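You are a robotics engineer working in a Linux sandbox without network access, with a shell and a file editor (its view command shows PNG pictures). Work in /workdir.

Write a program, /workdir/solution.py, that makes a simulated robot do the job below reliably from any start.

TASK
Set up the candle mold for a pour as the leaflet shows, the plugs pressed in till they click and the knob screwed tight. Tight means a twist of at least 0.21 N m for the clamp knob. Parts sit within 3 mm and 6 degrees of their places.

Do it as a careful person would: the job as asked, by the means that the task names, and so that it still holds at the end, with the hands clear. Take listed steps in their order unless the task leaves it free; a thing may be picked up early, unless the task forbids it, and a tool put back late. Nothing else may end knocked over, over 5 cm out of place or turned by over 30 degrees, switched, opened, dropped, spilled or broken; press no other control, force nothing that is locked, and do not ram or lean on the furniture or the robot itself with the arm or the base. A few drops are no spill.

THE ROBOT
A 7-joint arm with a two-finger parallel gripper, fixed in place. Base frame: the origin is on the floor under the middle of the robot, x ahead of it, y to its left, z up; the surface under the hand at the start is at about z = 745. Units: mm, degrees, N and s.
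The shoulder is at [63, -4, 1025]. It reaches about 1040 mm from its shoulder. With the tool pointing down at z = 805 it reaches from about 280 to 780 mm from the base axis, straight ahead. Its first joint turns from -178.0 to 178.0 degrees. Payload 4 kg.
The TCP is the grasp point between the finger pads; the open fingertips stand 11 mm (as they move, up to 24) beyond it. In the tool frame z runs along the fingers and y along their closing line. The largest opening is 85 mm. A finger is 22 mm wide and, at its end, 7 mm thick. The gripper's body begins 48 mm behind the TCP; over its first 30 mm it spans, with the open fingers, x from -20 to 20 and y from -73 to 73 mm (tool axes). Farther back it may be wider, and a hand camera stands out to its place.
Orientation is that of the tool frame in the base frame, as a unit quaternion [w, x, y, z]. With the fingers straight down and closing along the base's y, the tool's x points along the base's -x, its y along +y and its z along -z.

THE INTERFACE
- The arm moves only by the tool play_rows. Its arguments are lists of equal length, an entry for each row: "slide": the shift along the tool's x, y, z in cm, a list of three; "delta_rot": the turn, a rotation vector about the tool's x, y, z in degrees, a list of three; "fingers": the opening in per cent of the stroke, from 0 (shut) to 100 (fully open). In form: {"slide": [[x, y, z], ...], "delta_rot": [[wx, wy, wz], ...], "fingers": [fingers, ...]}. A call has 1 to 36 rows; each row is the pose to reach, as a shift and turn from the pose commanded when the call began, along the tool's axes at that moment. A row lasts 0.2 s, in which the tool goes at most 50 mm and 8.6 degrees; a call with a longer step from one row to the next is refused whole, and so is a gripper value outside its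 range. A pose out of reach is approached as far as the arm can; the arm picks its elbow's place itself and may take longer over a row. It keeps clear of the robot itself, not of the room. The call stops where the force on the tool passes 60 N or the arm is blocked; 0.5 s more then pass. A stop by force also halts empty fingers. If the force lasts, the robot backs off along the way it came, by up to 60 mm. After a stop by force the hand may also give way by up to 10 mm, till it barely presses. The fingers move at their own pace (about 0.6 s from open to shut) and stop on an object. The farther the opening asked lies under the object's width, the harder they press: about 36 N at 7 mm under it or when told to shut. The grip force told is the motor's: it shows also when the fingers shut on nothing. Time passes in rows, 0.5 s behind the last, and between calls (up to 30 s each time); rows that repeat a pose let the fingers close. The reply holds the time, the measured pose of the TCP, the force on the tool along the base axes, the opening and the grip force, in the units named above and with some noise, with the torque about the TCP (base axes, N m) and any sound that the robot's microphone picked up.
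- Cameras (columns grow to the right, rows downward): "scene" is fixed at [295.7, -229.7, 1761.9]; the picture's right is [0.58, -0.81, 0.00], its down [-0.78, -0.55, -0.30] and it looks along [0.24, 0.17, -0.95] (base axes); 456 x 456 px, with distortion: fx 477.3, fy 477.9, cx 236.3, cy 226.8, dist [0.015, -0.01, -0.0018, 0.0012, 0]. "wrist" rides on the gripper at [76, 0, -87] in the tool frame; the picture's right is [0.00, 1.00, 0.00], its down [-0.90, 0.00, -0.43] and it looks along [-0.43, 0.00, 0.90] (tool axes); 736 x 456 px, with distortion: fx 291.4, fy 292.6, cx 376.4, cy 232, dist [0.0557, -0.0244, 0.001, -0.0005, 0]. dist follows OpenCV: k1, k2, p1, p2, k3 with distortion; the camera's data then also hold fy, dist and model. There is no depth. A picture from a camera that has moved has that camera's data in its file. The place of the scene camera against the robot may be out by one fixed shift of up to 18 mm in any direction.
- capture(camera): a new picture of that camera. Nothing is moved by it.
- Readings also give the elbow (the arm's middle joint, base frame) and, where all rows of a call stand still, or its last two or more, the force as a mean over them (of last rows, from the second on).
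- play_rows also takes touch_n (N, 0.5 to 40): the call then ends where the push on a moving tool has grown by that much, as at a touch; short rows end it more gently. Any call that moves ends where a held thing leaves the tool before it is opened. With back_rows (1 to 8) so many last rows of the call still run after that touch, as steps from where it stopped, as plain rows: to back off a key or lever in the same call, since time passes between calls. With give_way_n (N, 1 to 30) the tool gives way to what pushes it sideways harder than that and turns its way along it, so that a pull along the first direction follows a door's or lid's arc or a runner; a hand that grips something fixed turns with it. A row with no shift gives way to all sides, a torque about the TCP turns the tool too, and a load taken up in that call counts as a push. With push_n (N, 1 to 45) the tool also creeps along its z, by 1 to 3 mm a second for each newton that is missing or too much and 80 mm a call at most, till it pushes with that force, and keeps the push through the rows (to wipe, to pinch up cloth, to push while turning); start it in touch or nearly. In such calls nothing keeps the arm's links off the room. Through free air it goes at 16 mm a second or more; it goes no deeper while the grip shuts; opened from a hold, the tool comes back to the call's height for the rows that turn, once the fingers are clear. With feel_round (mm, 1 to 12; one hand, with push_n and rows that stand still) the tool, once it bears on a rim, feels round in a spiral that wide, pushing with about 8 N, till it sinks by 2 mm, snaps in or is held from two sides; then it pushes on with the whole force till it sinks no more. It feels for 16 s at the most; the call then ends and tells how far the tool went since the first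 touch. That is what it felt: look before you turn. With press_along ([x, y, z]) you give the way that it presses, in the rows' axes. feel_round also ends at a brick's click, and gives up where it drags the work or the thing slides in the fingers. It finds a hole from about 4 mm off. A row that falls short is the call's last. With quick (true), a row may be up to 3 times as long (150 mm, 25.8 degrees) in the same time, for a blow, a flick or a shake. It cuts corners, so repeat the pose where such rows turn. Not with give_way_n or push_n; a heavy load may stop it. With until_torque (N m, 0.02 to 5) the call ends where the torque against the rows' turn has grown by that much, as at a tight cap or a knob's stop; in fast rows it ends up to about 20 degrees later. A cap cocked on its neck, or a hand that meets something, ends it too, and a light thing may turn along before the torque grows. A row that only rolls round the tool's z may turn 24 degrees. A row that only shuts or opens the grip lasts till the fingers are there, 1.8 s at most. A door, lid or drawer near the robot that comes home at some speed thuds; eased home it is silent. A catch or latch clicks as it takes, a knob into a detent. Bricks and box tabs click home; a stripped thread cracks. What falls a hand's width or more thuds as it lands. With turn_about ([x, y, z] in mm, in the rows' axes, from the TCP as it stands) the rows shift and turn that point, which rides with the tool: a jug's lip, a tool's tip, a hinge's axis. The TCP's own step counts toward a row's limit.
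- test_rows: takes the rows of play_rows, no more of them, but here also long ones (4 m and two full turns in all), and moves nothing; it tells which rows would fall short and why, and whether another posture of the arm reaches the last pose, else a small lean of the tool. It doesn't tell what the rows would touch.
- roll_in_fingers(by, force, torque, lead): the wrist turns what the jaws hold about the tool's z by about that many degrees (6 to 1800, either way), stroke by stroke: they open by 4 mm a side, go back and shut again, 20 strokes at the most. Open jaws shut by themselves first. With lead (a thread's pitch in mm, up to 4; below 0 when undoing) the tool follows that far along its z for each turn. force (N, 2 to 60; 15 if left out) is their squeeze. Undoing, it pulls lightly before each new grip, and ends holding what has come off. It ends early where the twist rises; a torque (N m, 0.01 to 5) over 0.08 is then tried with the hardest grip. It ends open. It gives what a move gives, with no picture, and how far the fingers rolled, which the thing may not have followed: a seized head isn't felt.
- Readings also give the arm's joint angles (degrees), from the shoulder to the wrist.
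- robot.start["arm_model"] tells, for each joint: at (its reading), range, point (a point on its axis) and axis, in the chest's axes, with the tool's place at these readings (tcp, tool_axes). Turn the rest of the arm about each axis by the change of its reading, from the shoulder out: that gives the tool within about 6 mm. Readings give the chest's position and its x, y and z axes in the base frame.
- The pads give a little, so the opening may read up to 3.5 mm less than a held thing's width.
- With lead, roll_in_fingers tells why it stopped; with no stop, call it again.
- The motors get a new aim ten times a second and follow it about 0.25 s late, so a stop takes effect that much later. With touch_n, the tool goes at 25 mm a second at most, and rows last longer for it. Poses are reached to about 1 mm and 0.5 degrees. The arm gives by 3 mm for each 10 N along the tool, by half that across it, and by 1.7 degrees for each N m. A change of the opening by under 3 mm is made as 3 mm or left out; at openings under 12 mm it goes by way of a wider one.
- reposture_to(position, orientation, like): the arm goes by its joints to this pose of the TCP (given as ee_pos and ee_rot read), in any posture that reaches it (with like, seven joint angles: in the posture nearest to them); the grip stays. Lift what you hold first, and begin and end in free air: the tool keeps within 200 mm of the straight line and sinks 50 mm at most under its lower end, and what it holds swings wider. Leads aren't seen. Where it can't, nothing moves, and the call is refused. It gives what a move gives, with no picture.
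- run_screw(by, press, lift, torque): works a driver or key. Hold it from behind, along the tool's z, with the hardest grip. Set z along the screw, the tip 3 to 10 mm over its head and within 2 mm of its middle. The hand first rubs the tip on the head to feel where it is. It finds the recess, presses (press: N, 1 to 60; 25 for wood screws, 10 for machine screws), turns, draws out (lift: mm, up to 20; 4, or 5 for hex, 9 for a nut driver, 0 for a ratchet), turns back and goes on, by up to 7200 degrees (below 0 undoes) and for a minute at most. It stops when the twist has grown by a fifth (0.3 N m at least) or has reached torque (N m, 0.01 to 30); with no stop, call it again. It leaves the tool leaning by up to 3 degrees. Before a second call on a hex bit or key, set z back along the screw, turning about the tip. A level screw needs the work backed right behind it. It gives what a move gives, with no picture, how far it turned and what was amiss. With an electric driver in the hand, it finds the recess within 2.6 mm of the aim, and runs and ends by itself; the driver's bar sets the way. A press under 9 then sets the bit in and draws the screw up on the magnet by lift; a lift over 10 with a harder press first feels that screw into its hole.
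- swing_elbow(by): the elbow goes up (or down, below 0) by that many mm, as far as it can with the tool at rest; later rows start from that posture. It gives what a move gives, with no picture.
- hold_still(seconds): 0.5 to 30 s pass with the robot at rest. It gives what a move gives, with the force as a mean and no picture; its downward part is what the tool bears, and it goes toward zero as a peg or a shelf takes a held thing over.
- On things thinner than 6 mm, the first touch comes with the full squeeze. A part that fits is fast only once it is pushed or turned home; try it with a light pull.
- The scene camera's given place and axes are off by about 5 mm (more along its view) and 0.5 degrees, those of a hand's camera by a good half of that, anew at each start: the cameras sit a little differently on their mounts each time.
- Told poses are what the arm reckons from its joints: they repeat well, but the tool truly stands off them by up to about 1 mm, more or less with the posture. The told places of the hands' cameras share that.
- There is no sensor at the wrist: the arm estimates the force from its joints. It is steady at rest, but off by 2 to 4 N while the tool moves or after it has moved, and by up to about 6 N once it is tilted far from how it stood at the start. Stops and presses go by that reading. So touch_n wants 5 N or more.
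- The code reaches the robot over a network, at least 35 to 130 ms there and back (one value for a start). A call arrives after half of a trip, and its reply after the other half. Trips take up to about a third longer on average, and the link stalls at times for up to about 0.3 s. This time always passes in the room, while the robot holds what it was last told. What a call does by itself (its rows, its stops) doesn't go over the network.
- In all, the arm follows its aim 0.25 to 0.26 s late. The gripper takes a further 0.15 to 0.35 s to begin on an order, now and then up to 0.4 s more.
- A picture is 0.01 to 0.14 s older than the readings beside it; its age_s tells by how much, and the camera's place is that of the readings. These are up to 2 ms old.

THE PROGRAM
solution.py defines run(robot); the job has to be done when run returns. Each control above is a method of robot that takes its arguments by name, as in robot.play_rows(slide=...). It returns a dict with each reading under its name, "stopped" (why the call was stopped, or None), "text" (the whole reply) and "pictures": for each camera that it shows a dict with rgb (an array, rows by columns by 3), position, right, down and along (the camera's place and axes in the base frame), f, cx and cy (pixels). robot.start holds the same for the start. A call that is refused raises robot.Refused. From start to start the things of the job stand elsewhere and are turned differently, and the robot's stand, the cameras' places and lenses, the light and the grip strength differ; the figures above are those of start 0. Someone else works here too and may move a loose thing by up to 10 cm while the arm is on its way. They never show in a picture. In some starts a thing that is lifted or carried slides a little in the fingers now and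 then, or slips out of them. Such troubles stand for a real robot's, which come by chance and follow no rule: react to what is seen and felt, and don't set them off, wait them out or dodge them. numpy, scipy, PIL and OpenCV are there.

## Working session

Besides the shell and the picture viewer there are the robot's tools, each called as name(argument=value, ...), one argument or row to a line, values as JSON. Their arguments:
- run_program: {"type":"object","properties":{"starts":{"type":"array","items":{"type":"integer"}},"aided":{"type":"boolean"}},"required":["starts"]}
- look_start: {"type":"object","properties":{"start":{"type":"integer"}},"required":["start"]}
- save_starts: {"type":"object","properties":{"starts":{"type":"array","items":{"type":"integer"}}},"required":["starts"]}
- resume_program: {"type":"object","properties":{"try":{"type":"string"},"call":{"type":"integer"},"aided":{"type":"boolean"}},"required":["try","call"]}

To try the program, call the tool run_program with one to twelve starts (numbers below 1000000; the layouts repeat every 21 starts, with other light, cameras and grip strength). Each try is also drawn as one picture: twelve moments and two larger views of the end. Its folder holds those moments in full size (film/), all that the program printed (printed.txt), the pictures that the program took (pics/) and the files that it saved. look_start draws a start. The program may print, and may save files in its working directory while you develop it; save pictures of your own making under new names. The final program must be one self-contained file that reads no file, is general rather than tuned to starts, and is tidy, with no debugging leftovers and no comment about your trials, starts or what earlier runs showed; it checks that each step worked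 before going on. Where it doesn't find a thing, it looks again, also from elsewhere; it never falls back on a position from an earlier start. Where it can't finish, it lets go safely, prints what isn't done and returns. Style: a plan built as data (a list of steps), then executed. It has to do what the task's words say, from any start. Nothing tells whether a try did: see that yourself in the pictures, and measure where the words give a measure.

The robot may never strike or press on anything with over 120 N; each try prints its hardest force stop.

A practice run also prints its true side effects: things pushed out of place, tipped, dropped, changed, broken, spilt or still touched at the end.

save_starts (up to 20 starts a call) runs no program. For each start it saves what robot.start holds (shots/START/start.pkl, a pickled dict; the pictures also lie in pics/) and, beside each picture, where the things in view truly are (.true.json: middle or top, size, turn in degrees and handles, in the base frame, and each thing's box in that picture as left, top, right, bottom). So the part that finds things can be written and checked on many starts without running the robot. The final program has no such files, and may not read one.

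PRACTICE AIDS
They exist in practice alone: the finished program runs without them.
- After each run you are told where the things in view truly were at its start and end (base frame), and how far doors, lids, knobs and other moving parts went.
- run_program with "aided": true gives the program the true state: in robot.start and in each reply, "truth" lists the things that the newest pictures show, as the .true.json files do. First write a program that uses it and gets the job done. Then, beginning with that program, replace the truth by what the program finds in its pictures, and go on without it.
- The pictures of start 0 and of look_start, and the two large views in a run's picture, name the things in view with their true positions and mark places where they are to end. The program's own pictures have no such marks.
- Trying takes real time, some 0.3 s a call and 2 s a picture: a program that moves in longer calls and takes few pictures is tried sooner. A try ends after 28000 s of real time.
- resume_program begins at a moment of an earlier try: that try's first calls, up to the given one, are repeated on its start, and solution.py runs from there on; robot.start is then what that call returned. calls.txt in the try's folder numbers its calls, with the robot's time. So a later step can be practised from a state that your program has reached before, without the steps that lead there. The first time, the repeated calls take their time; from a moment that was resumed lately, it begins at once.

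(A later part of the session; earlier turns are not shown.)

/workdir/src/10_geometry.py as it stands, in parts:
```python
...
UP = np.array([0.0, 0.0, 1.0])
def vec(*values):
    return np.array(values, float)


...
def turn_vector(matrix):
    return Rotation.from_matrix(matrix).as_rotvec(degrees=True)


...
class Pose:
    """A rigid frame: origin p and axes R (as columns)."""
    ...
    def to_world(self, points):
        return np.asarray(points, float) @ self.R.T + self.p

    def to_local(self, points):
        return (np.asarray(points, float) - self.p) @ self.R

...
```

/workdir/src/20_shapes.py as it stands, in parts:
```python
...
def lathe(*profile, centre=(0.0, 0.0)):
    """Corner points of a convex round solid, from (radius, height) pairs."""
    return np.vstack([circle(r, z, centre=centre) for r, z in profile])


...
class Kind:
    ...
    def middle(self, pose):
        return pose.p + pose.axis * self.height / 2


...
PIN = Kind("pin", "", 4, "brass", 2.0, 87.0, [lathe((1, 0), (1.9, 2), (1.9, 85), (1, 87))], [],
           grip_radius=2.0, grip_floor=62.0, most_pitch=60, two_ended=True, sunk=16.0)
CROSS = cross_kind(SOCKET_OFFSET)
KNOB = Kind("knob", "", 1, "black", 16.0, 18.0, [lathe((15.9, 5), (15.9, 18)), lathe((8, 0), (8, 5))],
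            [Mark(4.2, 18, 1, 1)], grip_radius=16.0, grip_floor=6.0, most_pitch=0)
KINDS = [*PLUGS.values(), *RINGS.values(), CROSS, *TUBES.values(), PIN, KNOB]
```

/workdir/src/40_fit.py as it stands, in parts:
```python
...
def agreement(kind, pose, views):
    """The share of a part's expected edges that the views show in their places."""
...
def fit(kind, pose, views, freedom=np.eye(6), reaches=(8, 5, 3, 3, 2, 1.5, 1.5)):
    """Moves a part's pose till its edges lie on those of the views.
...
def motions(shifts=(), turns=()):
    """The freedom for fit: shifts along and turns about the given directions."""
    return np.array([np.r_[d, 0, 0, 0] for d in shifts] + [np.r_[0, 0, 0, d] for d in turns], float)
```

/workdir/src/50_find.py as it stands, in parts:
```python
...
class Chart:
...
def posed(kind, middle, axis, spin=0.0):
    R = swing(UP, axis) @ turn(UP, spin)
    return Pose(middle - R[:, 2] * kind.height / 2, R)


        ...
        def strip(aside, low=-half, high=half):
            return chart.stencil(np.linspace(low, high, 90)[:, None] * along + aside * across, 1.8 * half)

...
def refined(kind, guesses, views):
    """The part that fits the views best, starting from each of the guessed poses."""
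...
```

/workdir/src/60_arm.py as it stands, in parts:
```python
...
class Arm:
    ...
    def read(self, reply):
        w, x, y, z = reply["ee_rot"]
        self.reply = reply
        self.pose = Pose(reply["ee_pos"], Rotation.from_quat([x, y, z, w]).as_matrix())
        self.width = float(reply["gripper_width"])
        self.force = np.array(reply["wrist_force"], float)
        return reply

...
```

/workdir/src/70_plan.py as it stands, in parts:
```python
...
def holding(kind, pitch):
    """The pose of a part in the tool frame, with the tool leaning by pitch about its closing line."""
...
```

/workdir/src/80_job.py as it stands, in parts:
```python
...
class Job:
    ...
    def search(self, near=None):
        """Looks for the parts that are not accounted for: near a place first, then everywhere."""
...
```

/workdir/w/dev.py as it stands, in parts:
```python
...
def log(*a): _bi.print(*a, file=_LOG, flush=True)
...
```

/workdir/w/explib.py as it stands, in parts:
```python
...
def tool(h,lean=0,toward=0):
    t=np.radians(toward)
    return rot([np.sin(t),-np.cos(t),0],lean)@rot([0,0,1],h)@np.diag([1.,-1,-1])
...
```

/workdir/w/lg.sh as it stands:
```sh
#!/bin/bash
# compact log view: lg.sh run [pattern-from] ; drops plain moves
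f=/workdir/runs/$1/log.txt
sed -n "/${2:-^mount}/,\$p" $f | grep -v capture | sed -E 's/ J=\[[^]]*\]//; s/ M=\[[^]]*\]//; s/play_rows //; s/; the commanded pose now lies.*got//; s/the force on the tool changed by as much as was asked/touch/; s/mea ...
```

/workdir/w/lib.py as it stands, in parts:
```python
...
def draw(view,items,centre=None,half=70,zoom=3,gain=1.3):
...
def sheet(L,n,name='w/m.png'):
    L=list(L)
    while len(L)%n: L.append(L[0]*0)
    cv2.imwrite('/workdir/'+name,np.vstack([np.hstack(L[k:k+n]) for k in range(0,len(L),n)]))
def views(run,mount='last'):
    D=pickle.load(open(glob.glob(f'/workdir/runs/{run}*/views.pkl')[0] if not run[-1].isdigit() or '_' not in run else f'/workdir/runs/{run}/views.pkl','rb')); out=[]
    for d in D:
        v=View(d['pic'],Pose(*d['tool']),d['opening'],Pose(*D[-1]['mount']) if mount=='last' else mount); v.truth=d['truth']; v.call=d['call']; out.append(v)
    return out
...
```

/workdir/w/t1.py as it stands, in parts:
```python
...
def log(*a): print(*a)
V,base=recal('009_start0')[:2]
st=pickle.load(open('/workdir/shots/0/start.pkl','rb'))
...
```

View /workdir/w/m.png

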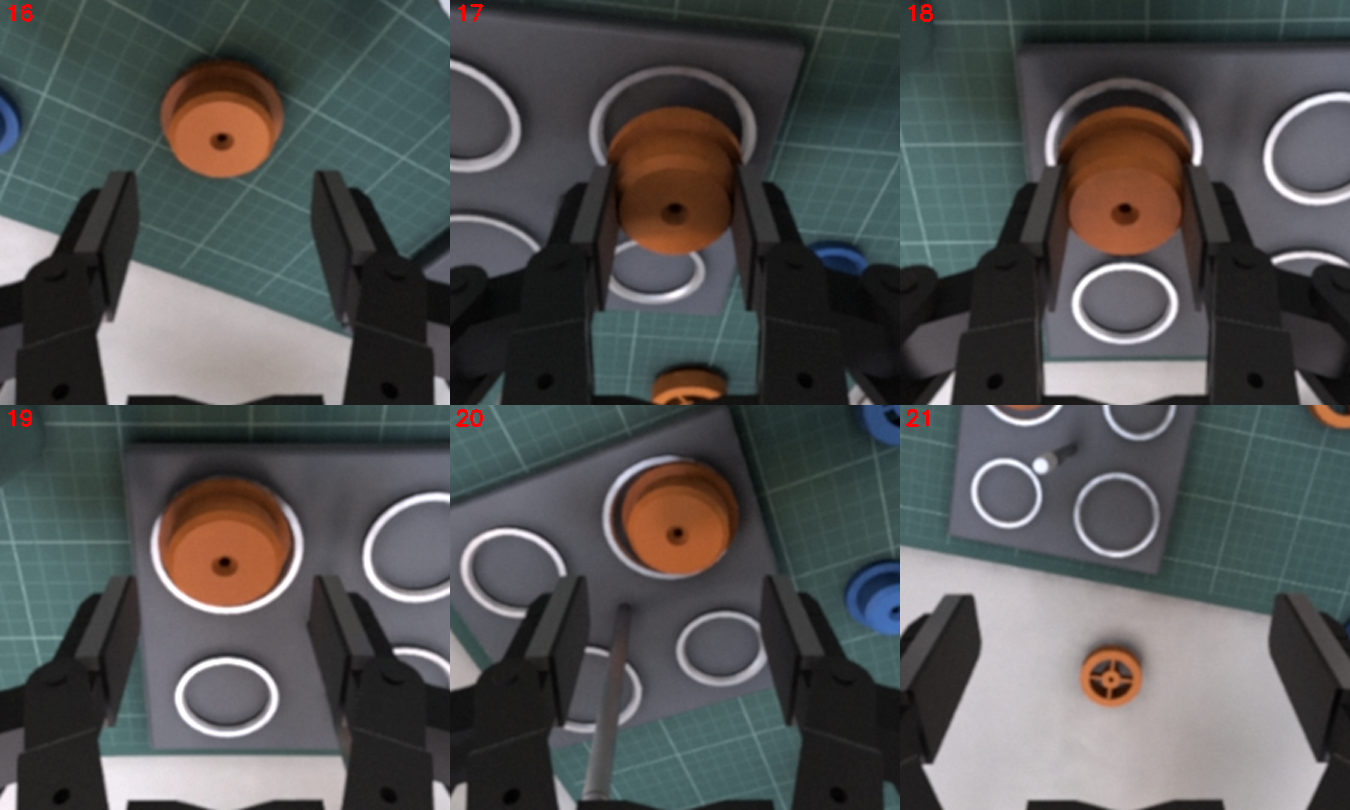

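```bash
cd /workdir && for s in 1 2 12 16 18; do echo "== $s"; w/lg.sh 010_start$s | grep -E "STEP|in hand|touched|push_n|TROUBLE|sits|hold off|park|felt" | sed -E 's/ t=[0-9.]+//; s/calls.*//' | awk '/STEP pin/{exit} {print}' | cut -c1-120 | head -${N:-32}; done
```

```text
== 1
STEP wide plug [54.45  0.    0.  ] 
 hold off [-0.62  0.    0.23] width 36.3
 in hand [ 0.16 -0.   -0.35] 0.3 0.7 0.72 0.72
 touched at [0.17 0.24 0.88]
  #48 12 {'push_n': 45.0} p=[669.5, 127.6, 795.5] F=[-12.6, -3.7, 48.1] w=40.7 g=47.0  | heard: snap
 sits wide plug 1 [0.26 0.06 0.  ] 0.0 0.76
STEP wide plug [-54.45   0.     0.  ] 
 hold off [-0.44 -0.    1.28] width 36.6
 in hand [ 0.71 -0.   -0.94] 0.6 0.64 0.68 0.68
 touched at [0.62 0.19 1.26]
  #65 12 {'push_n': 45.0} p=[592.0, 50.8, 795.8] F=[-19.8, -1.3, 42.0] w=40.7 g=46.8  | heard: snap
 sits wide plug 1 [ 0.2  -0.02  0.  ] 0.0 0.58
STEP slim plug [ 0.   54.45  0.  ] 
 hold off [ 0.41 -0.   -0.34] width 25.2
 in hand [ 0.54  0.   -0.81] -0.4 0.65 0.69 0.69
 touched at [ 0.51 -0.05  0.93]
  #82 12 {'push_n': 45.0} p=[591.3, 127.6, 796.3] F=[-16.3, -4.5, 43.6] w=28.9 g=46.9  | heard: snap
 sits slim plug 1 [ 1.   -0.06  0.  ] 0.0 0.54
STEP slim plug [  0.   -54.45   0.  ] 
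 hold off [-0.65 -0.    0.3 ] width 25.2
 in hand [ 0.05 -0.    0.1 ] 0.1 0.78 0.79 0.79
 touched at [ 0.46 -0.03  0.72]
  #101 12 {'push_n': 45.0} p=[670.2, 51.0, 796.7] F=[-10.8, 0.3, 47.7] w=28.9 g=46.5  | heard: snap
 sits slim plug 1 [ 0.88 -0.1   0.  ] 0.0 0.71
== 2
STEP wide plug [54.45  0.    0.  ] 
 hold off [0.57 0.   1.39] width 37.2
 in hand [-0.26 -0.01  2.66] -10.2 0.44 0.45 0.46
park wide plug [488.99 256.36 778.65]
STEP wide plug [54.45  0.    0.  ] 
 hold off [0.03 0.   0.57] width 36.8
 in hand [-2.98 -0.01  5.79] -11.3 0.45 0.5 0.52
 in hand [ 0.06  0.   -0.07] 0.2 0.57 0.57 0.57
 touched at [ 0.49 -1.47 -3.85]
  #86 12 {'push_n': 45.0} p=[669.6, 229.1, 797.2] F=[-13.7, -6.8, 43.1] w=37.6 g=25.2 
 sits wide plug 1 [0.87 0.77 0.  ] 0.0 0.45
 sits wide plug 2 [ 1.15 -0.05  1.23] 0.0 0.49
TROUBLE the wide plug did not go home
STEP wide plug [54.45  0.    0.  ] 
 hold off [-0.62 -0.    0.12] width 37.2
 in hand [-4.38 -0.03  5.65] -1.9 0.3 0.41 0.43
 in hand [-1.12 -0.    1.26] -1.0 0.49 0.51 0.51
 touched at [ 1.59  0.46 13.92]
 in hand [-1.55  0.    0.72] -4.1 0.29 0.51 0.51
 in hand [-0.75  0.    0.78] -0.8 0.57 0.57 0.57
 touched at [ 0.59  0.17 12.57]
  #133 10 {'push_n': 10, 'feel_round': 5, 'press_along': [0.001487477184606565, 0.007736356544798632, 0.9999689676180141
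 felt to [-3.41 10.07 12.67]
 in hand [-0.12  0.   -0.07] -4.8 0.29 0.49 0.49
 in hand [-0.67  0.    0.65] -1.0 0.5 0.52 0.52
 touched at [-0.72 -0.03 13.23]
  #144 10 {'push_n': 10, 'feel_round': 5, 'press_along': [-0.10703432354914375, 0.0031673346033272137, 0.994250281153537
 felt to [-8.92  6.27 12.93]
park wide plug [493.14 251.02 781.69]
STEP wide plug [54.45  0.    0.  ] 
 hold off [ 0.79 -0.    0.98] width 37.2
 in hand [-1.15 -0.    0.76] 0.2 0.32 0.45 0.45
== 12
STEP wide plug [54.45  0.    0.  ] 
 hold off [-1.15  0.    1.51] width 36.4
 in hand [ 0.19  0.   -0.61] 0.5 0.68 0.79 0.79
 touched at [0.43 0.69 1.42]
  #49 12 {'push_n': 45.0} p=[621.5, 127.4, 796.2] F=[-10.3, -4.7, 46.0] w=40.0 g=37.5  | heard: snap
 sits wide plug 1 [-0.    0.31  0.  ] 0.0 0.77
STEP wide plug [-54.45   0.     0.  ] 
 hold off [-0.02  0.    0.41] width 36.4
 in hand [ 0.95  0.   -1.  ] 0.4 0.68 0.77 0.77
 touched at [0.18 0.18 1.51]
  #66 12 {'push_n': 45.0} p=[541.6, 51.1, 796.5] F=[-18.3, -0.5, 41.4] w=40.0 g=38.4  | heard: snap
 sits wide plug 1 [0.47 0.5  0.  ] 0.0 0.6
STEP slim plug [ 0.   54.45  0.  ] 
 hold off [ 0.13 -0.    1.24] width 25.2
 in hand [-4.67 -0.01  6.78] 0.4 0.44 0.45 0.49
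 in hand [-0.64 -0.    0.54] -0.8 0.48 0.53 0.53
 touched at [-0.91  0.28 -3.78]
  #85 12 {'push_n': 45.0} p=[543.9, 128.1, 798.4] F=[-19.5, -3.5, 41.7] w=28.4 g=38.1 
 sits slim plug 1 [1.23 0.76 0.  ] 0.0 0.59
TROUBLE the slim plug did not go home
 sits wide plug 4 [1.14 0.51 0.46] 1.4 0.63
 sits wide plug 3 [1.34 0.59 0.82] 0.0 0.54
STEP slim plug [ 0.   54.45  0.  ] 
 hold off [-0.08 -0.   -0.06] width 25.6
park slim plug [699.95  48.84 785.06]
STEP slim plug [ 0.   54.45  0.  ] 
 hold off [ 0.21  0.   -0.25] width 25.2
park slim plug [699.86  49.06 784.85]
STEP slim plug [ 0.   54.45  0.  ] 
 hold off [0.37 0.   0.23] width 25.2
 in hand [-6.93  0.02  7.91] -3.7 0.37 0.43 0.49
 in hand [-0.62  0.    0.65] -1.0 0.5 0.51 0.51
== 16
STEP wide plug [54.45  0.    0.  ] 
 hold off [ 0.16 -0.    2.31] width 36.8
 in hand [ 0.59 -0.   -1.36] 0.6 0.5 0.61 0.61
 touched at [-0.17  0.24  0.57]
  #47 12 {'push_n': 45.0} p=[619.7, 228.6, 795.4] F=[-7.7, -10.5, 46.6] w=40.8 g=37.9  | heard: snap
 sits wide plug 1 [ 0.02 -0.04  0.  ] 0.0 0.69
STEP wide plug [-54.45   0.     0.  ] 
 hold off [0.6  0.   0.53] width 36.0
 in hand [-0.25 -0.   -1.11] 1.1 0.23 0.51 0.51
 touched at [0.38 0.47 2.35]
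  #67 12 {'push_n': 45.0} p=[541.6, 151.8, 796.2] F=[-15.5, -6.9, 43.3] w=40.0 g=38.0  | heard: snap
 sits wide plug 1 [-0.04 -0.02  0.  ] 0.0 0.42
 sits wide plug 2 [0.36 0.36 1.19] 0.0 0.38
TROUBLE the wide plug did not go home
 sits wide plug 3 [0.05 0.22 0.65] 0.0 0.47
STEP wide plug [-54.45   0.     0.  ] 
 sits wide plug 4 [0.2  0.37 0.09] 0.0 0.56
TROUBLE no wide plug was found that the hand can take
STEP wide plug [-54.45   0.     0.  ] 
 sits wide plug 4 [0.19 0.3  0.22] 0.0 0.56
TROUBLE no wide plug was found that the hand can take
STEP wide plug [-54.45   0.     0.  ] 
 sits wide plug 4 [0.16 0.24 0.4 ] 0.0 0.57
TROUBLE no wide plug was found that the hand can take
STEP wide plug [-54.45   0.     0.  ] 
 sits wide plug 4 [-0.01  0.33  0.18] 0.0 0.57
TROUBLE no wide plug was found that the hand can take
STEP wide plug [-54.45   0.     0.  ] 
 sits wide plug 4 [0.24 0.35 0.61] 0.0 0.58
TROUBLE no wide plug was found that the hand can take
STEP wide plug [-54.45   0.     0.  ] 
 sits wide plug 4 [0.26 0.36 0.41] 0.0 0.58
== 18
STEP wide plug [54.45  0.    0.  ] 
 hold off [-0.77 -0.    0.64] width 36.1
 in hand [ 0.27 -0.    0.21] 0.6 0.62 0.74 0.74
 touched at [ 0.38 -0.12  2.19]
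  #47 12 {'push_n': 45.0} p=[620.0, 178.0, 795.9] F=[-4.4, -5.3, 45.5] w=40.0 g=42.7  | heard: snap
 sits wide plug 1 [-0.32  0.14  0.  ] 0.0 0.7
STEP wide plug [-54.45   0.     0.  ] 
 hold off [0.2  0.   0.64] width 36.3
 in hand [ 0.21  0.   -0.49] 0.4 0.69 0.71 0.71
 touched at [ 0.15 -0.03  1.9 ]
  #64 12 {'push_n': 45.0} p=[541.2, 100.8, 796.0] F=[-15.7, -1.6, 44.0] w=40.0 g=43.0  | heard: snap
 sits wide plug 1 [ 0.21 -0.09  0.  ] 0.0 0.68
STEP slim plug [ 0.   54.45  0.  ] 
 hold off [1.05 0.   0.97] width 25.5
 in hand [-1.79  0.    2.35] 0.2 0.44 0.5 0.5
 in hand [-1.57  0.    2.68] 0.8 0.5 0.5 0.52
 in hand [ 0.02 -0.    0.09] 0.9 0.53 0.54 0.54
 touched at [-1.09 -0.01 -3.11]
  #86 12 {'push_n': 45.0} p=[541.4, 178.1, 796.6] F=[-20.9, -4.9, 43.1] w=28.8 g=42.9  | heard: snap
 sits slim plug 1 [ 0.4  -0.12  0.  ] 0.0 0.62
STEP slim plug [  0.   -54.45   0.  ] 
 hold off [-0.16 -0.    0.1 ] width 25.5
 in hand [-0.53 -0.    1.08] 0.3 0.76 0.83 0.83
 touched at [0.88 0.27 2.33]
  #104 12 {'push_n': 45.0} p=[620.4, 101.3, 796.5] F=[-4.4, -1.9, 45.5] w=29.2 g=43.3  | heard: snap
 sits slim plug 1 [0.76 0.2  0.  ] 0.0 0.7
```

```bash
cd /workdir && for s in 1 18; do echo "== $s"; w/lg.sh 010_start$s "STEP pin" | grep -E "STEP|in hand|touched|TROUBLE|sits|park|felt|GONE|UNSEAT|rolled|roll_in|take" | sed -E 's/ t=[0-9.]+//; s/calls.*//; s/STEP ([a-z ]+) \[.*/\n\1:/; s/take [a-z ]+\[[^]]*\]//; s/sits [a-z ]+/sits /; s/ +/ /g' | cut -c1-160 | tr '\n' '|' | sed 's/||/\n/g'; echo; done
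```

```text
== 1
|pin:| pitch -5 cost 3.8| touched at [ 0.85 0.21 -0.59]| sits 1 [ 0.11 -0.96 0. ] 0.0 0.62
pin:| pitch -5 cost 4.1| touched at [ 0.85 0.37 -0.5 ]| sits 1 [-0.1 -1.33 0. ] 0.0 0.73
pin:| pitch -5 cost 3.8| touched at [ 0.32 -0.04 -1. ]| sits 1 [-0.87 -0.56 0. ] 0.0 0.81
pin:| pitch -5 cost 4.0| touched at [ 0.29 0.81 -0.48]| sits 1 [-0.24 2.05 0. ] 0.0 0.56
wide tube:| pitch -10 cost 10.5| in hand [-0.01 -0. 0.24] -0.7 0.48 0.59 0.59| touched at [ 0.33 0.44 -0.75]| sits 1 [0.32 0.27 0. ] 0.0 0.79
wide tube:| pitch -25 cost 19.4| in hand [-0.25 -0. 0.33] -0.2 0.57 0.6 0.6| touched at [ 0.25 -0.43 -1.2 ]| sits 1 [ 0.32 -0.15 0. ] 0.0 0.91
slim tube:| pitch -5 cost 8.8| in hand [ 0.18 0. -0.15] -0.3 0.73 0.76 0.76| touched at [0.54 0.08 0.19]| sits 1 [0.7 0.12 0. ] 0.0 0.93
slim tube:| pitch -5 cost 9.2| in hand [ 0.3 0. -0.78] -0.3 0.59 0.64 0.64| touched at [0.57 0.45 0.17]| sits 1 [ 0.31 -0.2 0. ] 0.0 0.9
wide ring:| pitch 0 cost 8.0| in hand [ 0.68 -0. -0.58] 1.0 0.63 0.68 0.68| touched at [ 1.29 0.27 15.1 ]| in hand [ 0.55 0. -0.44] 1.1 0.62 0.67 0.67| touched at [ 0.29 -0.23 -0.8 ]| sits 1 [ 0.68 -0.15 0. ] 0.0 0.91
wide ring:| pitch 0 cost 8.2| in hand [0.08 0. 0.38] 1.2 0.52 0.62 0.62| touched at [ 0.79 0.1 15.05]| in hand [ 0.15 -0. 0.29] 1.6 0.52 0.62 0.62| touched at [ 0.09 0.3 -0.85]| sits 1 [0.9 0.03 0. ] 0.0 0.89
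slim ring:| pitch 0 cost 7.5| in hand [-0.39 0. 0.9 ] 1.6 0.62 0.67 0.67| touched at [ 0.79 0.6 -0.46]| sits 1 [1.14 0.14 0. ] 0.0 0.88
slim ring:| pitch 0 cost 8.5| in hand [-0.49 0. 0.67] 2.1 0.59 0.69 0.69| touched at [ 0.01 0. -0.65]| sits 1 [-0.1 -0.11 0. ] 0.0 0.93
cross:| pitch 0 cost 7.1| in hand [-0.57 0. 1.36] 0.9 0.67 0.76 0.76| touched at [0.56 0.28 0.08]| sits 1 [ 0.4 -0.22 0. ] 0.0 0.68
knob:| pitch -5 cost 38.3|park knob [ 648.91 -250.07 784.04]
knob:| pitch 0 cost 2.0| in hand [-1.94 0. 2.98] 5.0 0.36 0.77 0.77|park knob [633.87 227.63 785.84]
knob:| pitch 0 cost 2.1| in hand [-1.57 -0. 2.63] 3.0 0.48 0.63 0.63| in hand [-0.35 -0. 0.76] 1.1 0.64 0.64 0.64| touched at [-0.48 0.13 4.79]| #380 roll_in_fingers 0 {'by': 1800, 'force': 15, 'torque': 0.32, 'lead': 1.25} p=[632.4, 89.2, 902.5] F=[-0.7, -1.1, 1.1] w=46.6 g=0.1 | fingers rolled: 900.0 | rolled down 1.8999999999999773| #381 roll_in_fingers 0 {'by': 1800, 'force': 15, 'torque': 0.32, 'lead': 1.25} p=[632.1, 89.1, 901.1] F=[0.7, -0.4, 0.2] w=45.9 g=0.1 | fingers rolled: 720.0 
 rolled down 3.2999999999999545| #382 roll_in_fingers 0 {'by': 1800, 'force': 15, 'torque': 0.32, 'lead': 1.25} p=[632.1, 88.8, 900.3] F=[-0.2, -0.9, -0.9] w=46.6 g=0.0 | fingers rolled: 510.0| rolled down 4.100000000000023| sits 1 [0.75 0.18 0. ] 0.0 0.54|
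== 18
|pin:| pitch 0 cost 0.8| touched at [0.5 0.23 0.45]| sits 1 [-1.22 -0.65 0. ] 0.0 0.92
pin:| pitch 0 cost 0.9| touched at [ 0.6 -0.06 0.28]| sits 1 [ 0.94 -0.04 0. ] 0.0 0.86
pin:| pitch 0 cost 1.4| touched at [0.25 0.32 0.37]| sits 1 [ 0.1 -1.45 0. ] 0.0 0.58
pin:| pitch 0 cost 1.2| touched at [1.06 0.59 0.32]| sits 1 [ 0.07 -0.31 0. ] 0.0 0.73
wide tube:| pitch -5 cost 7.9| in hand [ 0.38 0. -0.09] -0.6 0.44 0.53 0.53| touched at [0.76 0.68 1.89]| sits 1 [0.78 0.48 0. ] 0.0 0.83
wide tube:| pitch -37 cost 58.8|park wide tube [595.76 312.85 810.94]
wide tube:| pitch 0 cost 2.9| in hand [ 0.07 0.06 16.86] -0.8 0.16 0.28 0.41| in hand [-1.48 0. 3.81] 0.7 0.45 0.66 0.66| in hand [-0.1 -0. 0.34] 0.1 0.7 0.72 0.72| touched at [0.83 0.45 1.16]| sits 1 [0.56 0.16 0. ] 0.0 0.9
slim tube:| pitch 0 cost 5.3| in hand [-0.07 0. -0.79] -0.2 0.5 0.71 0.71| touched at [0.48 0.24 0.15]| sits 1 [0.55 0.56 0. ] 0.0 0.87
slim tube:| pitch 0 cost 5.7| in hand [ 0.3 -0. -0.51] -0.2 0.58 0.58 0.58| touched at [0.62 0.26 1.19]| sits 1 [ 0.11 -0.23 0. ] 0.0 0.9
wide ring:| pitch 0 cost 7.2| in hand [0.01 0. 1.05] 0.5 0.35 0.67 0.67| touched at [-0.03 -0.42 1.04]| sits 1 [ 0.01 -0.56 0. ] 0.0 0.95
wide ring:| pitch 0 cost 8.1| in hand [-0.23 -0. 0.88] 0.8 0.49 0.62 0.62| touched at [0.16 0.26 0.67]| sits 1 [0.2 0.09 0. ] 0.0 0.94
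slim ring:| pitch 0 cost 7.2| in hand [-1.01 0. 1.92] 1.7 0.57 0.68 0.68| in hand [-0.19 0. 0.27] -0.0 0.68 0.68 0.68| touched at [ 1.06 0.31 -0.81]| sits 1 [ 0.67 -0.06 0. ] 0.0 0.9
slim ring:| pitch -10 cost 12.9| in hand [-0.35 0. 0.56] 1.1 0.68 0.7 0.7| touched at [ 0.15 0.51 -0.07]| sits 1 [-0.02 -0.14 0. ] 0.0 0.87
cross:| pitch 0 cost 5.5| in hand [-0.15 0. 1.63] 0.9 0.47 0.73 0.73| touched at [0.61 0.49 0.95]| sits 1 [ 0.22 -0.03 0. ] 0.0 0.71
knob:| pitch -5 cost 38.0|park knob [ 659.61 -200.71 783.71]
knob:| pitch 0 cost 2.0| in hand [-1.9 -0. 3.06] 3.4 0.4 0.8 0.8| in hand [-0.2 0. 0.3] -0.3 0.63 0.63 0.63| touched at [-0.56 0.27 5.58]| #369 roll_in_fingers 0 {'by': 1800, 'force': 15, 'torque': 0.32, 'lead': 1.25} p=[581.4, 139.6, 903.0] F=[0.1, -0.8, 1.1] w=47.1 g=0.1 | fingers rolled: 900.0 | rolled down 1.7999999999999545| #370 roll_in_fingers 0 {'by': 1800, 'force': 15, 'torque': 0.32, 'lead': 1.25} p=[582.0, 139.4, 901.8] F=[1.3, -1.1, 1.1] w=46.0 g=0.0 | fingers rolled: 720.0 | rolled down 3.0| #371 roll_in_fingers 0 {'by': 1800, 'force': 15, 'torque': 0.32, 'lead': 1.25} p=[582.3, 139.4, 901.4] F=[2.0, 0.1, -0.4] w=46.5 g=0.0 | fingers rolled: 517.0 | rolled down 3.3999999999999773| sits 1 [1.27 0.68 0. ] 0.0 0.67|
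```

```bash
cd /workdir && cat > w/v2.py <<'E'
exec(open('/workdir/w/lib.py').read())
import re
def inhand(run):
    """(kind, pitch, view index) of first in-hand views"""
    out=[];kind=None;last=None;first=False
    for l in open(f'/workdir/runs/{run}/log.txt'):
        m=re.match(r'take ([a-z ]+) \[.*pitch (-?\d+)',l)
        if m: kind=[k for k in KINDS if k.name==m[1]][0]; pitch=int(m[2]); first=True
        m=re.search(r'capture view (\d+)',l)
        if m: last=int(m[1])
        if l.startswith(' in hand') and first: out.append((kind,pitch,last,l.strip())); first=False
    return out
if __name__=='__main__':
  L=[]
  for run,n in (('010_start10',0),('010_start2',1),('010_start12',2),('010_start16',1),('010_start18',2),('010_start1',0)):
    V=views(run); kind,pitch,i,l=inhand(run)[n]; v=V[i]; print(run,kind.name,pitch,i,l)
    pose=v.tool*holding(kind,pitch); x,y,z=v.tool.R.T
    pose=fit(kind,pose,[v],motions([x]),(3,2))
    L.append(draw(v,[(kind,pose)],half=72,zoom=3,gain=1.6))
  sheet(L,3)
E
python w/v2.py
```

```text
010_start10 wide plug 10 17 in hand [-3.5  -0.04  6.41] -10.8 0.33 0.39 0.47
010_start2 wide plug 10 30 in hand [-2.98 -0.01  5.79] -11.3 0.45 0.5 0.52
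010_start12 slim plug -10 25 in hand [-4.67 -0.01  6.78] 0.4 0.44 0.45 0.49
010_start16 wide plug -10 21 in hand [-0.25 -0.   -1.11] 1.1 0.23 0.51 0.51
010_start18 slim plug -10 25 in hand [-1.79  0.    2.35] 0.2 0.44 0.5 0.5
010_start1 wide plug 10 17 in hand [ 0.16 -0.   -0.35] 0.3 0.7 0.72 0.72
```

View /workdir/w/m.png

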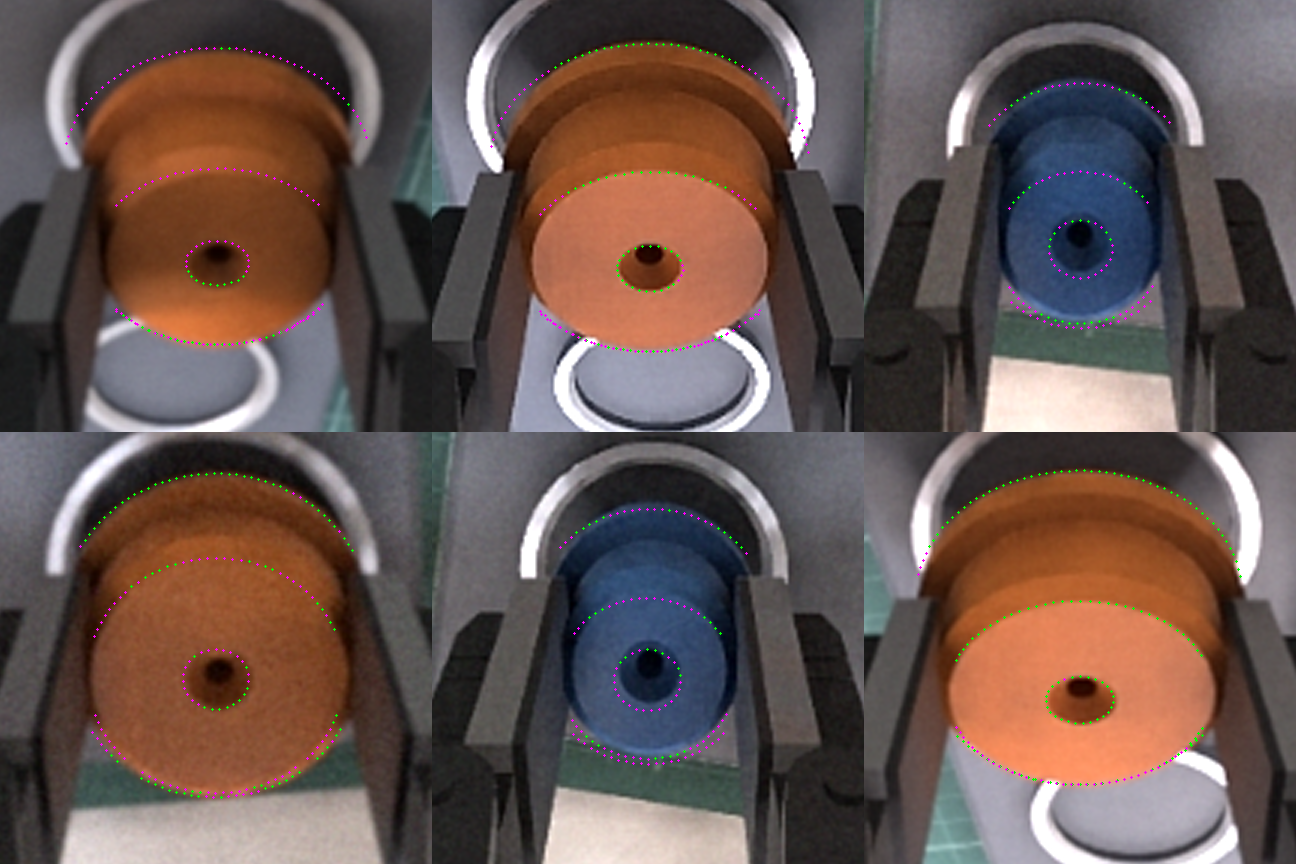

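```bash
cd /workdir && grep -n -B22 -A8 "16.86" runs/010_start18/log.txt | sed -E 's/ M=\[[^]]*\]//; s/play_rows //; s/ J=.*\]//' | cut -c1-140; cat > w/v3.py <<'E'
exec(open('/workdir/w/v2.py').read().split("if __name__")[0])
L=[]
for run,ns in (('010_start18',(9,-1)),('010_start1',(-1,-2))):
    V=views(run); H=inhand(run)
    for n in ns:
        if n==9: n=[k for k,h in enumerate(H) if '16.86' in h[3]][0]
        kind,pitch,i,l=H[n]; v=V[i]; print(run,kind.name,pitch,i,l)
        pose=v.tool*holding(kind,pitch); x,y,z=v.tool.R.T
        if kind is not KNOB:
            L.append(draw(V[i-1],[(kind,pose)],centre=V[i-1].tool.p+V[i-1].tool.axis*50,half=108,zoom=2,gain=1.4))
            L.append(draw(v,[(kind,pose)],half=108,zoom=2,gain=1.4))
        else: L.append(draw(v,[(kind,pose)],half=54,zoom=4,gain=2.6))
    if run=='010_start1':
        v=V[i-1]; p=refined(KNOB,[posed(KNOB,v.tool.p+v.tool.axis*(KNOB.hover+20),UP)],V[i-2:i]); print(p.middle,p.score); L.append(draw(v,[(KNOB,p.pose)],half=36,zoom=6,gain=2.6))
sheet(L,3)
E
python w/v3.py
```

```text
263- hold off [-0.35  0.    1.07] width 46.7
264-  #197 3  t=336.8 p=[786.3, 431.8, 831.4] F=[1.4, -0.2, -1.4] w=46.7 g=41.9 
265-park wide tube [595.76 312.85 810.94]
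266-  #198 10  t=339.6 p=[595.4, 312.6, 833.6] F=[0.7, 0.9, -1.3] w=46.7 g=42.1 
267-  #199 10 {'touch_n': 6} t=342.3 p=[594.8, 312.8, 809.9] F=[-0.5, 1.3, 0.8] w=46.7 g=41.8 stopped in row 10: the force on the tool chang
268-  #200 2  t=343.6 p=[595.7, 312.8, 810.1] F=[0.0, 1.2, -0.3] w=60.0 g=0.1
269-  #201 4  t=345.0 p=[576.9, 281.1, 858.0] F=[0.5, 0.5, 0.1] w=60.0 g=0.0 
270-STEP wide tube [-54.45   0.     0.  ] calls 201 time 345.0
271-take wide tube [598.6  319.23 787.96] pitch 0 cost 2.9
272-  #202 swing_elbow 0 {'by': 150} t=348.3 p=[577.3, 281.2, 857.7] F=[1.0, 0.0, -0.6] w=60.0 g=0.0 out of reach, approached as far as the 
273-  #203 12  t=351.3 p=[599.7, 318.1, 875.9] F=[1.5, -0.3, 0.6] w=60.0 g=0.0 
274-  #204 capture view 55
275-  #205 11  t=354.2 p=[599.6, 318.6, 876.3] F=[1.5, -0.3, -0.1] w=60.0 g=0.1 
276-  #206 capture view 56
277- seen [600.36 319.54 789.67] moved [1.76 0.32 1.71] tilt 0.0 [0.76, 0.83]
278-  #207 2  t=355.6 p=[601.0, 319.0, 861.5] F=[1.1, -0.6, -1.0] w=60.0 g=0.0 
279-  #208 9 {'touch_n': 10} t=357.9 p=[601.6, 318.9, 817.7] F=[1.5, -0.4, -1.4] w=60.0 g=0.2 
280-  #209 2  t=359.3 p=[601.5, 319.0, 818.0] F=[1.4, -0.2, -1.2] w=46.7 g=34.1
281- hold off [-0.61 -0.   -0.01] width 46.7
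282-  #210 3  t=360.4 p=[601.8, 319.1, 842.9] F=[0.1, -0.3, -1.0] w=46.5 g=33.3 
283-  #211 14  t=363.9 p=[541.3, 101.0, 935.9] F=[0.7, 0.6, 0.4] w=46.5 g=41.9 
284-  #212 capture view 57
285: in hand [ 0.07  0.06 16.86] -0.8 0.16 0.28 0.41
286-  #213 10  t=367.0 p=[541.4, 100.7, 953.4] F=[2.4, 0.7, 0.0] w=46.5 g=41.4 
287-  #214 capture view 58
288- in hand [-1.48  0.    3.81] 0.7 0.45 0.66 0.66
289-  #215 swing_elbow 0 {'by': 150} t=368.4 p=[541.2, 100.6, 953.2] F=[2.9, 0.5, 0.0] w=46.5 g=41.7 out of reach, approached as far as the 
290-  #216 5  t=370.0 p=[543.1, 101.0, 957.0] F=[2.5, 0.2, -1.1] w=46.5 g=41.8 
291-  #217 capture view 59
292- in hand [-0.1  -0.    0.34] 0.1 0.7 0.72 0.72
293-  #218 6  t=371.9 p=[543.2, 100.6, 873.6] F=[2.2, -0.1, -0.6] w=46.5 g=41.8 
010_start18 wide tube 0 57 in hand [ 0.07  0.06 16.86] -0.8 0.16 0.28 0.41
010_start18 knob 0 94 in hand [-1.9  -0.    3.06] 3.4 0.4 0.8 0.8
010_start1 knob 0 92 in hand [-1.57 -0.    2.63] 3.0 0.48 0.63 0.63
010_start1 knob 0 89 in hand [-1.94  0.    2.98] 5.0 0.36 0.77 0.77
[ 647.88 -251.33  762.75] 0.8221523570165996
```

View /workdir/w/m.png

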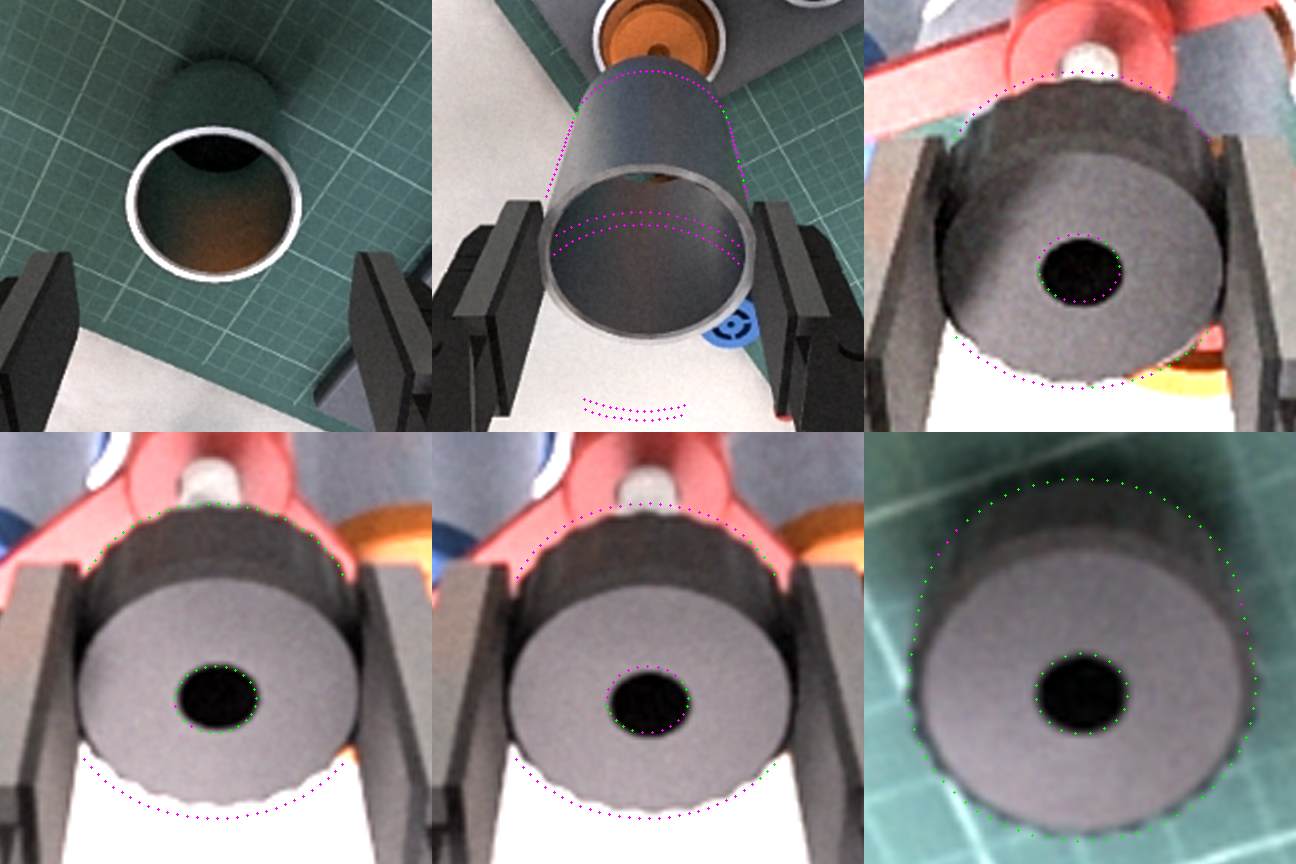

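```bash
cd /workdir && f() { sed -E 's/ M=\[[^]]*\]//; s/play_rows //; s/; the commanded pose now lies.*got//' | grep -v capture | cut -c1-230; }; grep -B5 "fell short" runs/010_start2/log.txt | f; echo; grep -B3 "fell short" runs/010_start12/log.txt | f | head -24; echo; grep -B4 -A2 -E "passed|60 N|blocked" runs/010_start2/log.txt | f | head -20; grep -B6 "in the way" runs/010_start12/log.txt | f
```

```text
  #309 10 {'push_n': 10, 'feel_round': 5, 'press_along': [0.012176469939201861, 0.0020642074722598855, 0.9999237334053688]} t=602.0 p=[679.3, 219.7, 815.2] F=[5.3, -3.1, 6.6] w=36.4 g=21.6 J=[20, 59, 2, 52, -2, 68, -14] mean force
 felt to [10.25 -9.45 19.8 ]
  #310 2  t=603.0 p=[669.1, 228.7, 815.1] F=[5.3, -3.4, 7.3] w=36.4 g=21.9 J=[21, 58, 2, 55, -2, 66, -15] stops so far: 1, the hardest at 61 N
park wide plug [490.6  250.59 774.52]
  #311 17  t=607.3 p=[488.7, 251.2, 790.5] F=[1.8, -3.2, 1.2] w=36.4 g=21.0 J=[31, 43, 1, 96, -1, 41, -25] stops so far: 1, the hardest at 61 N
TROUBLE the arm fell short of its goal

 hold off [-0.87 -0.   -0.64] width 40.0
  #268 3  t=567.3 p=[619.4, 127.7, 813.6] F=[-2.7, -2.5, -18.4] w=40.0 g=37.4 J=[9, 55, -3, 63, -1, 71, -21] 
  #269 8  t=569.7 p=[624.9, 129.1, 816.4] F=[4.0, 2.3, -12.7] w=40.0 g=36.5 J=[10, 55, -3, 62, -1, 72, -20] 
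TROUBLE the arm fell short of its goal
--
 hold off [-0.25  0.    0.27] width 40.7
  #289 3  t=608.9 p=[635.3, 113.2, 812.0] F=[-3.2, -2.4, -18.5] w=40.7 g=37.0 J=[9, 54, 0, 66, -3, 65, -27] 
  #290 9  t=611.5 p=[623.3, 130.8, 820.9] F=[2.6, 3.0, -12.8] w=40.0 g=34.3 J=[10, 52, -4, 68, 2, 64, -19] 
TROUBLE the arm fell short of its goal
--
 hold off [-0.3  -0.    0.59] width 41.2
  #310 3  t=649.7 p=[641.9, 117.3, 812.5] F=[-1.8, -2.2, -18.5] w=41.2 g=37.2 J=[8, 59, -8, 54, 7, 77, -3] 
  #311 7  t=651.9 p=[623.7, 132.7, 821.1] F=[4.5, 3.3, -13.7] w=40.0 g=33.3 J=[9, 56, -6, 60, 2, 73, -18] 
TROUBLE the arm fell short of its goal
--
 hold off [ 0.14 -0.   -0.7 ] width 41.2
  #346 3  t=724.0 p=[648.7, 99.7, 813.3] F=[-0.7, -1.5, -17.0] w=40.7 g=38.0 J=[7, 60, -7, 53, 6, 78, -2] 
  #347 7  t=726.2 p=[623.4, 131.0, 817.7] F=[3.0, 1.9, -14.5] w=40.0 g=33.3 J=[9, 56, -5, 60, 2, 74, -18] 
TROUBLE the arm fell short of its goal
--
 in hand [-2.28 -0.    6.28] 5.9 0.25 0.39 0.75
park wide plug [705.16  43.57 789.64]
  #370 10  t=770.1 p=[698.4, 39.6, 802.1] F=[-9.5, 0.3, -8.6] w=40.0 g=33.9 J=[-2, 70, 0, 33, -11, 90, -47] 
TROUBLE the arm fell short of its goal

  #266 1  t=523.9 p=[667.9, 229.0, 815.0] F=[-5.4, -6.2, 17.5] w=36.8 g=22.8 J=[22, 58, 4, 56, -4, 66, -14] 
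  #267 1  t=524.7 p=[668.0, 229.0, 815.0] F=[-11.0, -7.5, 29.1] w=37.2 g=23.2 J=[22, 58, 4, 55, -4, 66, -14] 
  #268 1  t=525.7 p=[668.5, 228.9, 814.6] F=[-16.0, -8.8, 39.2] w=39.3 g=33.1 J=[22, 58, 4, 54, -3, 67, -14] 
  #269 1  t=526.5 p=[668.6, 229.0, 814.5] F=[-18.8, -10.9, 47.3] w=40.4 g=32.3 J=[22, 58, 4, 54, -3, 67, -14] 
  #270 7 {'touch_n': 8} t=527.8 p=[670.0, 229.3, 815.1] F=[-1.5, -5.0, 5.8] w=37.6 g=22.6 J=[22, 58, 4, 54, -3, 67, -14] stops so far: 1, the hardest at 61 N | stopped in row 4: the force on the tool passed its limit at 61 N (the 
 touched at [ 0.81  0.14 19.3 ]
  #271 10 {'push_n': 10, 'feel_round': 5, 'press_along': [-0.014370502188309382, -0.0022555432393920904, 0.9998941949984265]} t=536.1 p=[677.2, 222.4, 815.3] F=[5.9, 0.6, 6.4] w=36.8 g=23.2 J=[21, 58, 4, 54, -3, 66, -13] mean forc
  #326 11  t=684.5 p=[573.8, 22.7, 842.3] F=[0.5, -3.2, 0.4] w=54.0 g=0.1 J=[-2, 44, 1, 81, -10, 62, -44] 
 seen [567.15  30.64 776.66] moved [-0.38 -0.48 -0.79] tilt 0.0 [0.52, 0.76]
  #328 2  t=687.1 p=[574.8, 20.7, 829.7] F=[3.0, -7.7, 5.7] w=54.5 g=0.9 J=[-2, 45, 0, 82, -9, 60, -41] 
  #329 7 {'touch_n': 10} t=688.3 p=[575.0, 20.7, 828.1] F=[-0.9, -1.9, 0.6] w=54.0 g=0.0 J=[-2, 45, 0, 82, -9, 59, -41] stopped in row 2: the force on the tool changed by as much as was asked
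TROUBLE something is in the way of the fingers at the wide plug
```

```bash
cd /workdir && cat > w/k1.py <<'E'
exec(open('/workdir/w/v2.py').read().split("if __name__")[0])
import dataclasses
data=[]
for run in ('010_start18','010_start1','009_start0'):
    V=views(run)
    for kind,pitch,i,l in inhand(run):
        if kind is KNOB:
            v=V[i]; data.append((v,v.tool*holding(kind,pitch),V[i-2:i]))
def mk(r,rt,zc,zl,rl):
    return dataclasses.replace(KNOB,solids=[lathe((rl,zl),(r,zl+1),(r,zc),(rt,18)),lathe((8,0),(8,5))])
def ev(k,verbose=False):
    s=0
    for v,pose,close in data:
        x,y,z=v.tool.R.T
        p=fit(k,pose,[v],motions([x]),(3,2,1.5)); a=agreement(k,p,[v])
        q=fit(k,pose,[v],motions([x,z],[y]),(5,3,2,1.5,1.5))
        c=refined(k,[posed(KNOB,close[1].tool.p+close[1].tool.axis*(KNOB.hover+20),UP)],close)
        s+=a+c.score
        if verbose: print(round(a,2),v.tool.to_local(k.middle(p))-v.tool.to_local(k.middle(pose)),round(agreement(k,q,[v]),2),v.tool.to_local(k.middle(q))-v.tool.to_local(k.middle(pose)),round(turn_vector(q.R@pose.R.T)@y,1),c.middle,round(c.score,2))
    return s/len(data)
ev(KNOB,True)
x=[15.7,15,16.5,5,15]; best=ev(mk(*x))
for st in (0.6,0.3):
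  for it in range(2):
    for j in range(5):
        for d in (st,-st):
            y=list(x); y[j]+=d*(1 if j in(0,1,4) else 2); y[2]=min(y[2],17.9); e=ev(mk(*y))
            if e>best: best,x=e,y
print(x,best); ev(mk(*x),True)
E
python w/k1.py; grep -c GONE runs/010_*/log.txt
```

```text
0.54 [-0.59  0.   -0.  ] 0.81 [-1.75  0.    2.31] 3.6 [ 659.96 -200.68  763.62] 0.76
0.55 [-0.79 -0.   -0.  ] 0.77 [-2.06  0.    2.79] 5.3 [ 647.88 -251.33  762.75] 0.82
0.54 [ 0.01 -0.   -0.  ] 0.63 [-1.21 -0.    2.54] 3.1 [631.53 229.03 763.04] 0.79
0.66 [-0.3 -0.   0. ] 0.9 [-1.03  0.    1.64] 3.1 [ 693.49 -248.69  762.82] 0.76
[16.0, 14.4, 16.5, 4.4, 15] 1.5685666454770977
0.81 [-0.61 -0.   -0.  ] 0.81 [-1.08  0.    0.66] 0.1 [ 659.94 -200.71  764.23] 0.76
0.72 [-0.61 -0.    0.  ] 0.8 [-1.4  -0.    1.17] 1.5 [ 647.98 -251.44  763.76] 0.83
0.63 [ 0.12 -0.    0.  ] 0.67 [-0.64  0.    1.31] 0.7 [631.61 228.99 763.49] 0.79
0.92 [-0.32  0.    0.  ] 0.93 [-0.24 -0.   -0.15] -0.2 [ 693.55 -248.66  763.7 ] 0.81
runs/010_start1/log.txt:0
runs/010_start10/log.txt:0
runs/010_start12/log.txt:1
runs/010_start16/log.txt:0
runs/010_start18/log.txt:0
runs/010_start2/log.txt:0
```

```bash
cd /workdir && sed -i 's/\[lathe((15.9, 5), (15.9, 18)), lathe((8, 0), (8, 5))\],/[lathe((15, 4.4), (16, 5.4), (16, 16.5), (14.6, 18)), lathe((8, 0), (8, 5))],/' src/20_shapes.py && cat > w/v4.py <<'E'
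exec(open('/workdir/w/v2.py').read().split("if __name__")[0])
for run in ('010_start10','010_start2','010_start12','010_start16','010_start18','010_start1'):
    V=views(run)
    for kind,pitch,i,l in inhand(run)[:4]:
        if kind.family!='plug': continue
        v=V[i]; x,y,z=v.tool.R.T; out=[]
        for s in (0.84,0.87,0.9,0.93,0.96,1.0):
            pose=v.tool*Pose(np.zeros(3),np.diag([1,s,1]))*holding(kind,pitch)
            p=fit(kind,pose,[v],motions([x,z]),(3,2,1.5)); out.append(round(agreement(kind,p,[v]),2))
        print(run,kind.name,round(v.opening/2/kind.grip_radius,3),out)
L=[]
for run in ('010_start18','010_start1'):
    V=views(run); lines=open(f'/workdir/runs/{run}/log.txt').read().split('STEP pin')[1:]
    for t in lines[:4]:
        i=int(re.findall(r'capture view (\d+)',t)[2]); pitch=int(re.search(r'pitch (-?\d+)',t)[1]); v=V[i]
        pose=v.tool*holding(PIN,pitch)
        im=draw(v,[],centre=pose.to_world(vec(0,0,50)),half=90,zoom=3,gain=1.4)[:,135:405]
        L.append(im)
sheet(L,4)
E
python w/v4.py
```

```text
010_start10 wide plug 0.882 [0.46, 0.56, 0.6, 0.54, 0.44, 0.36]
010_start2 wide plug 0.912 [0.37, 0.57, 0.6, 0.51, 0.43, 0.37]
010_start2 wide plug 0.902 [0.57, 0.72, 0.8, 0.73, 0.62, 0.49]
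010_start2 wide plug 0.912 [0.4, 0.51, 0.58, 0.57, 0.5, 0.42]
010_start2 wide plug 0.912 [0.4, 0.52, 0.58, 0.56, 0.5, 0.43]
010_start12 wide plug 0.98 [0.34, 0.39, 0.47, 0.59, 0.72, 0.79]
010_start12 wide plug 0.98 [0.34, 0.4, 0.47, 0.62, 0.75, 0.78]
010_start12 slim plug 0.875 [0.54, 0.58, 0.53, 0.44, 0.38, 0.33]
010_start12 slim plug 0.875 [0.51, 0.54, 0.52, 0.48, 0.45, 0.42]
010_start16 wide plug 1.0 [0.29, 0.33, 0.39, 0.48, 0.56, 0.59]
010_start16 wide plug 0.98 [0.3, 0.33, 0.39, 0.49, 0.52, 0.51]
010_start18 wide plug 0.98 [0.34, 0.38, 0.45, 0.55, 0.67, 0.74]
010_start18 wide plug 0.98 [0.33, 0.37, 0.43, 0.54, 0.65, 0.7]
010_start18 slim plug 0.885 [0.41, 0.46, 0.42, 0.31, 0.29, 0.31]
010_start18 slim plug 1.014 [0.47, 0.53, 0.61, 0.69, 0.77, 0.83]
010_start1 wide plug 0.998 [0.33, 0.36, 0.43, 0.55, 0.68, 0.72]
010_start1 wide plug 0.998 [0.31, 0.36, 0.43, 0.56, 0.68, 0.66]
010_start1 slim plug 1.003 [0.39, 0.44, 0.49, 0.6, 0.67, 0.68]
010_start1 slim plug 1.003 [0.5, 0.55, 0.6, 0.69, 0.78, 0.79]
```

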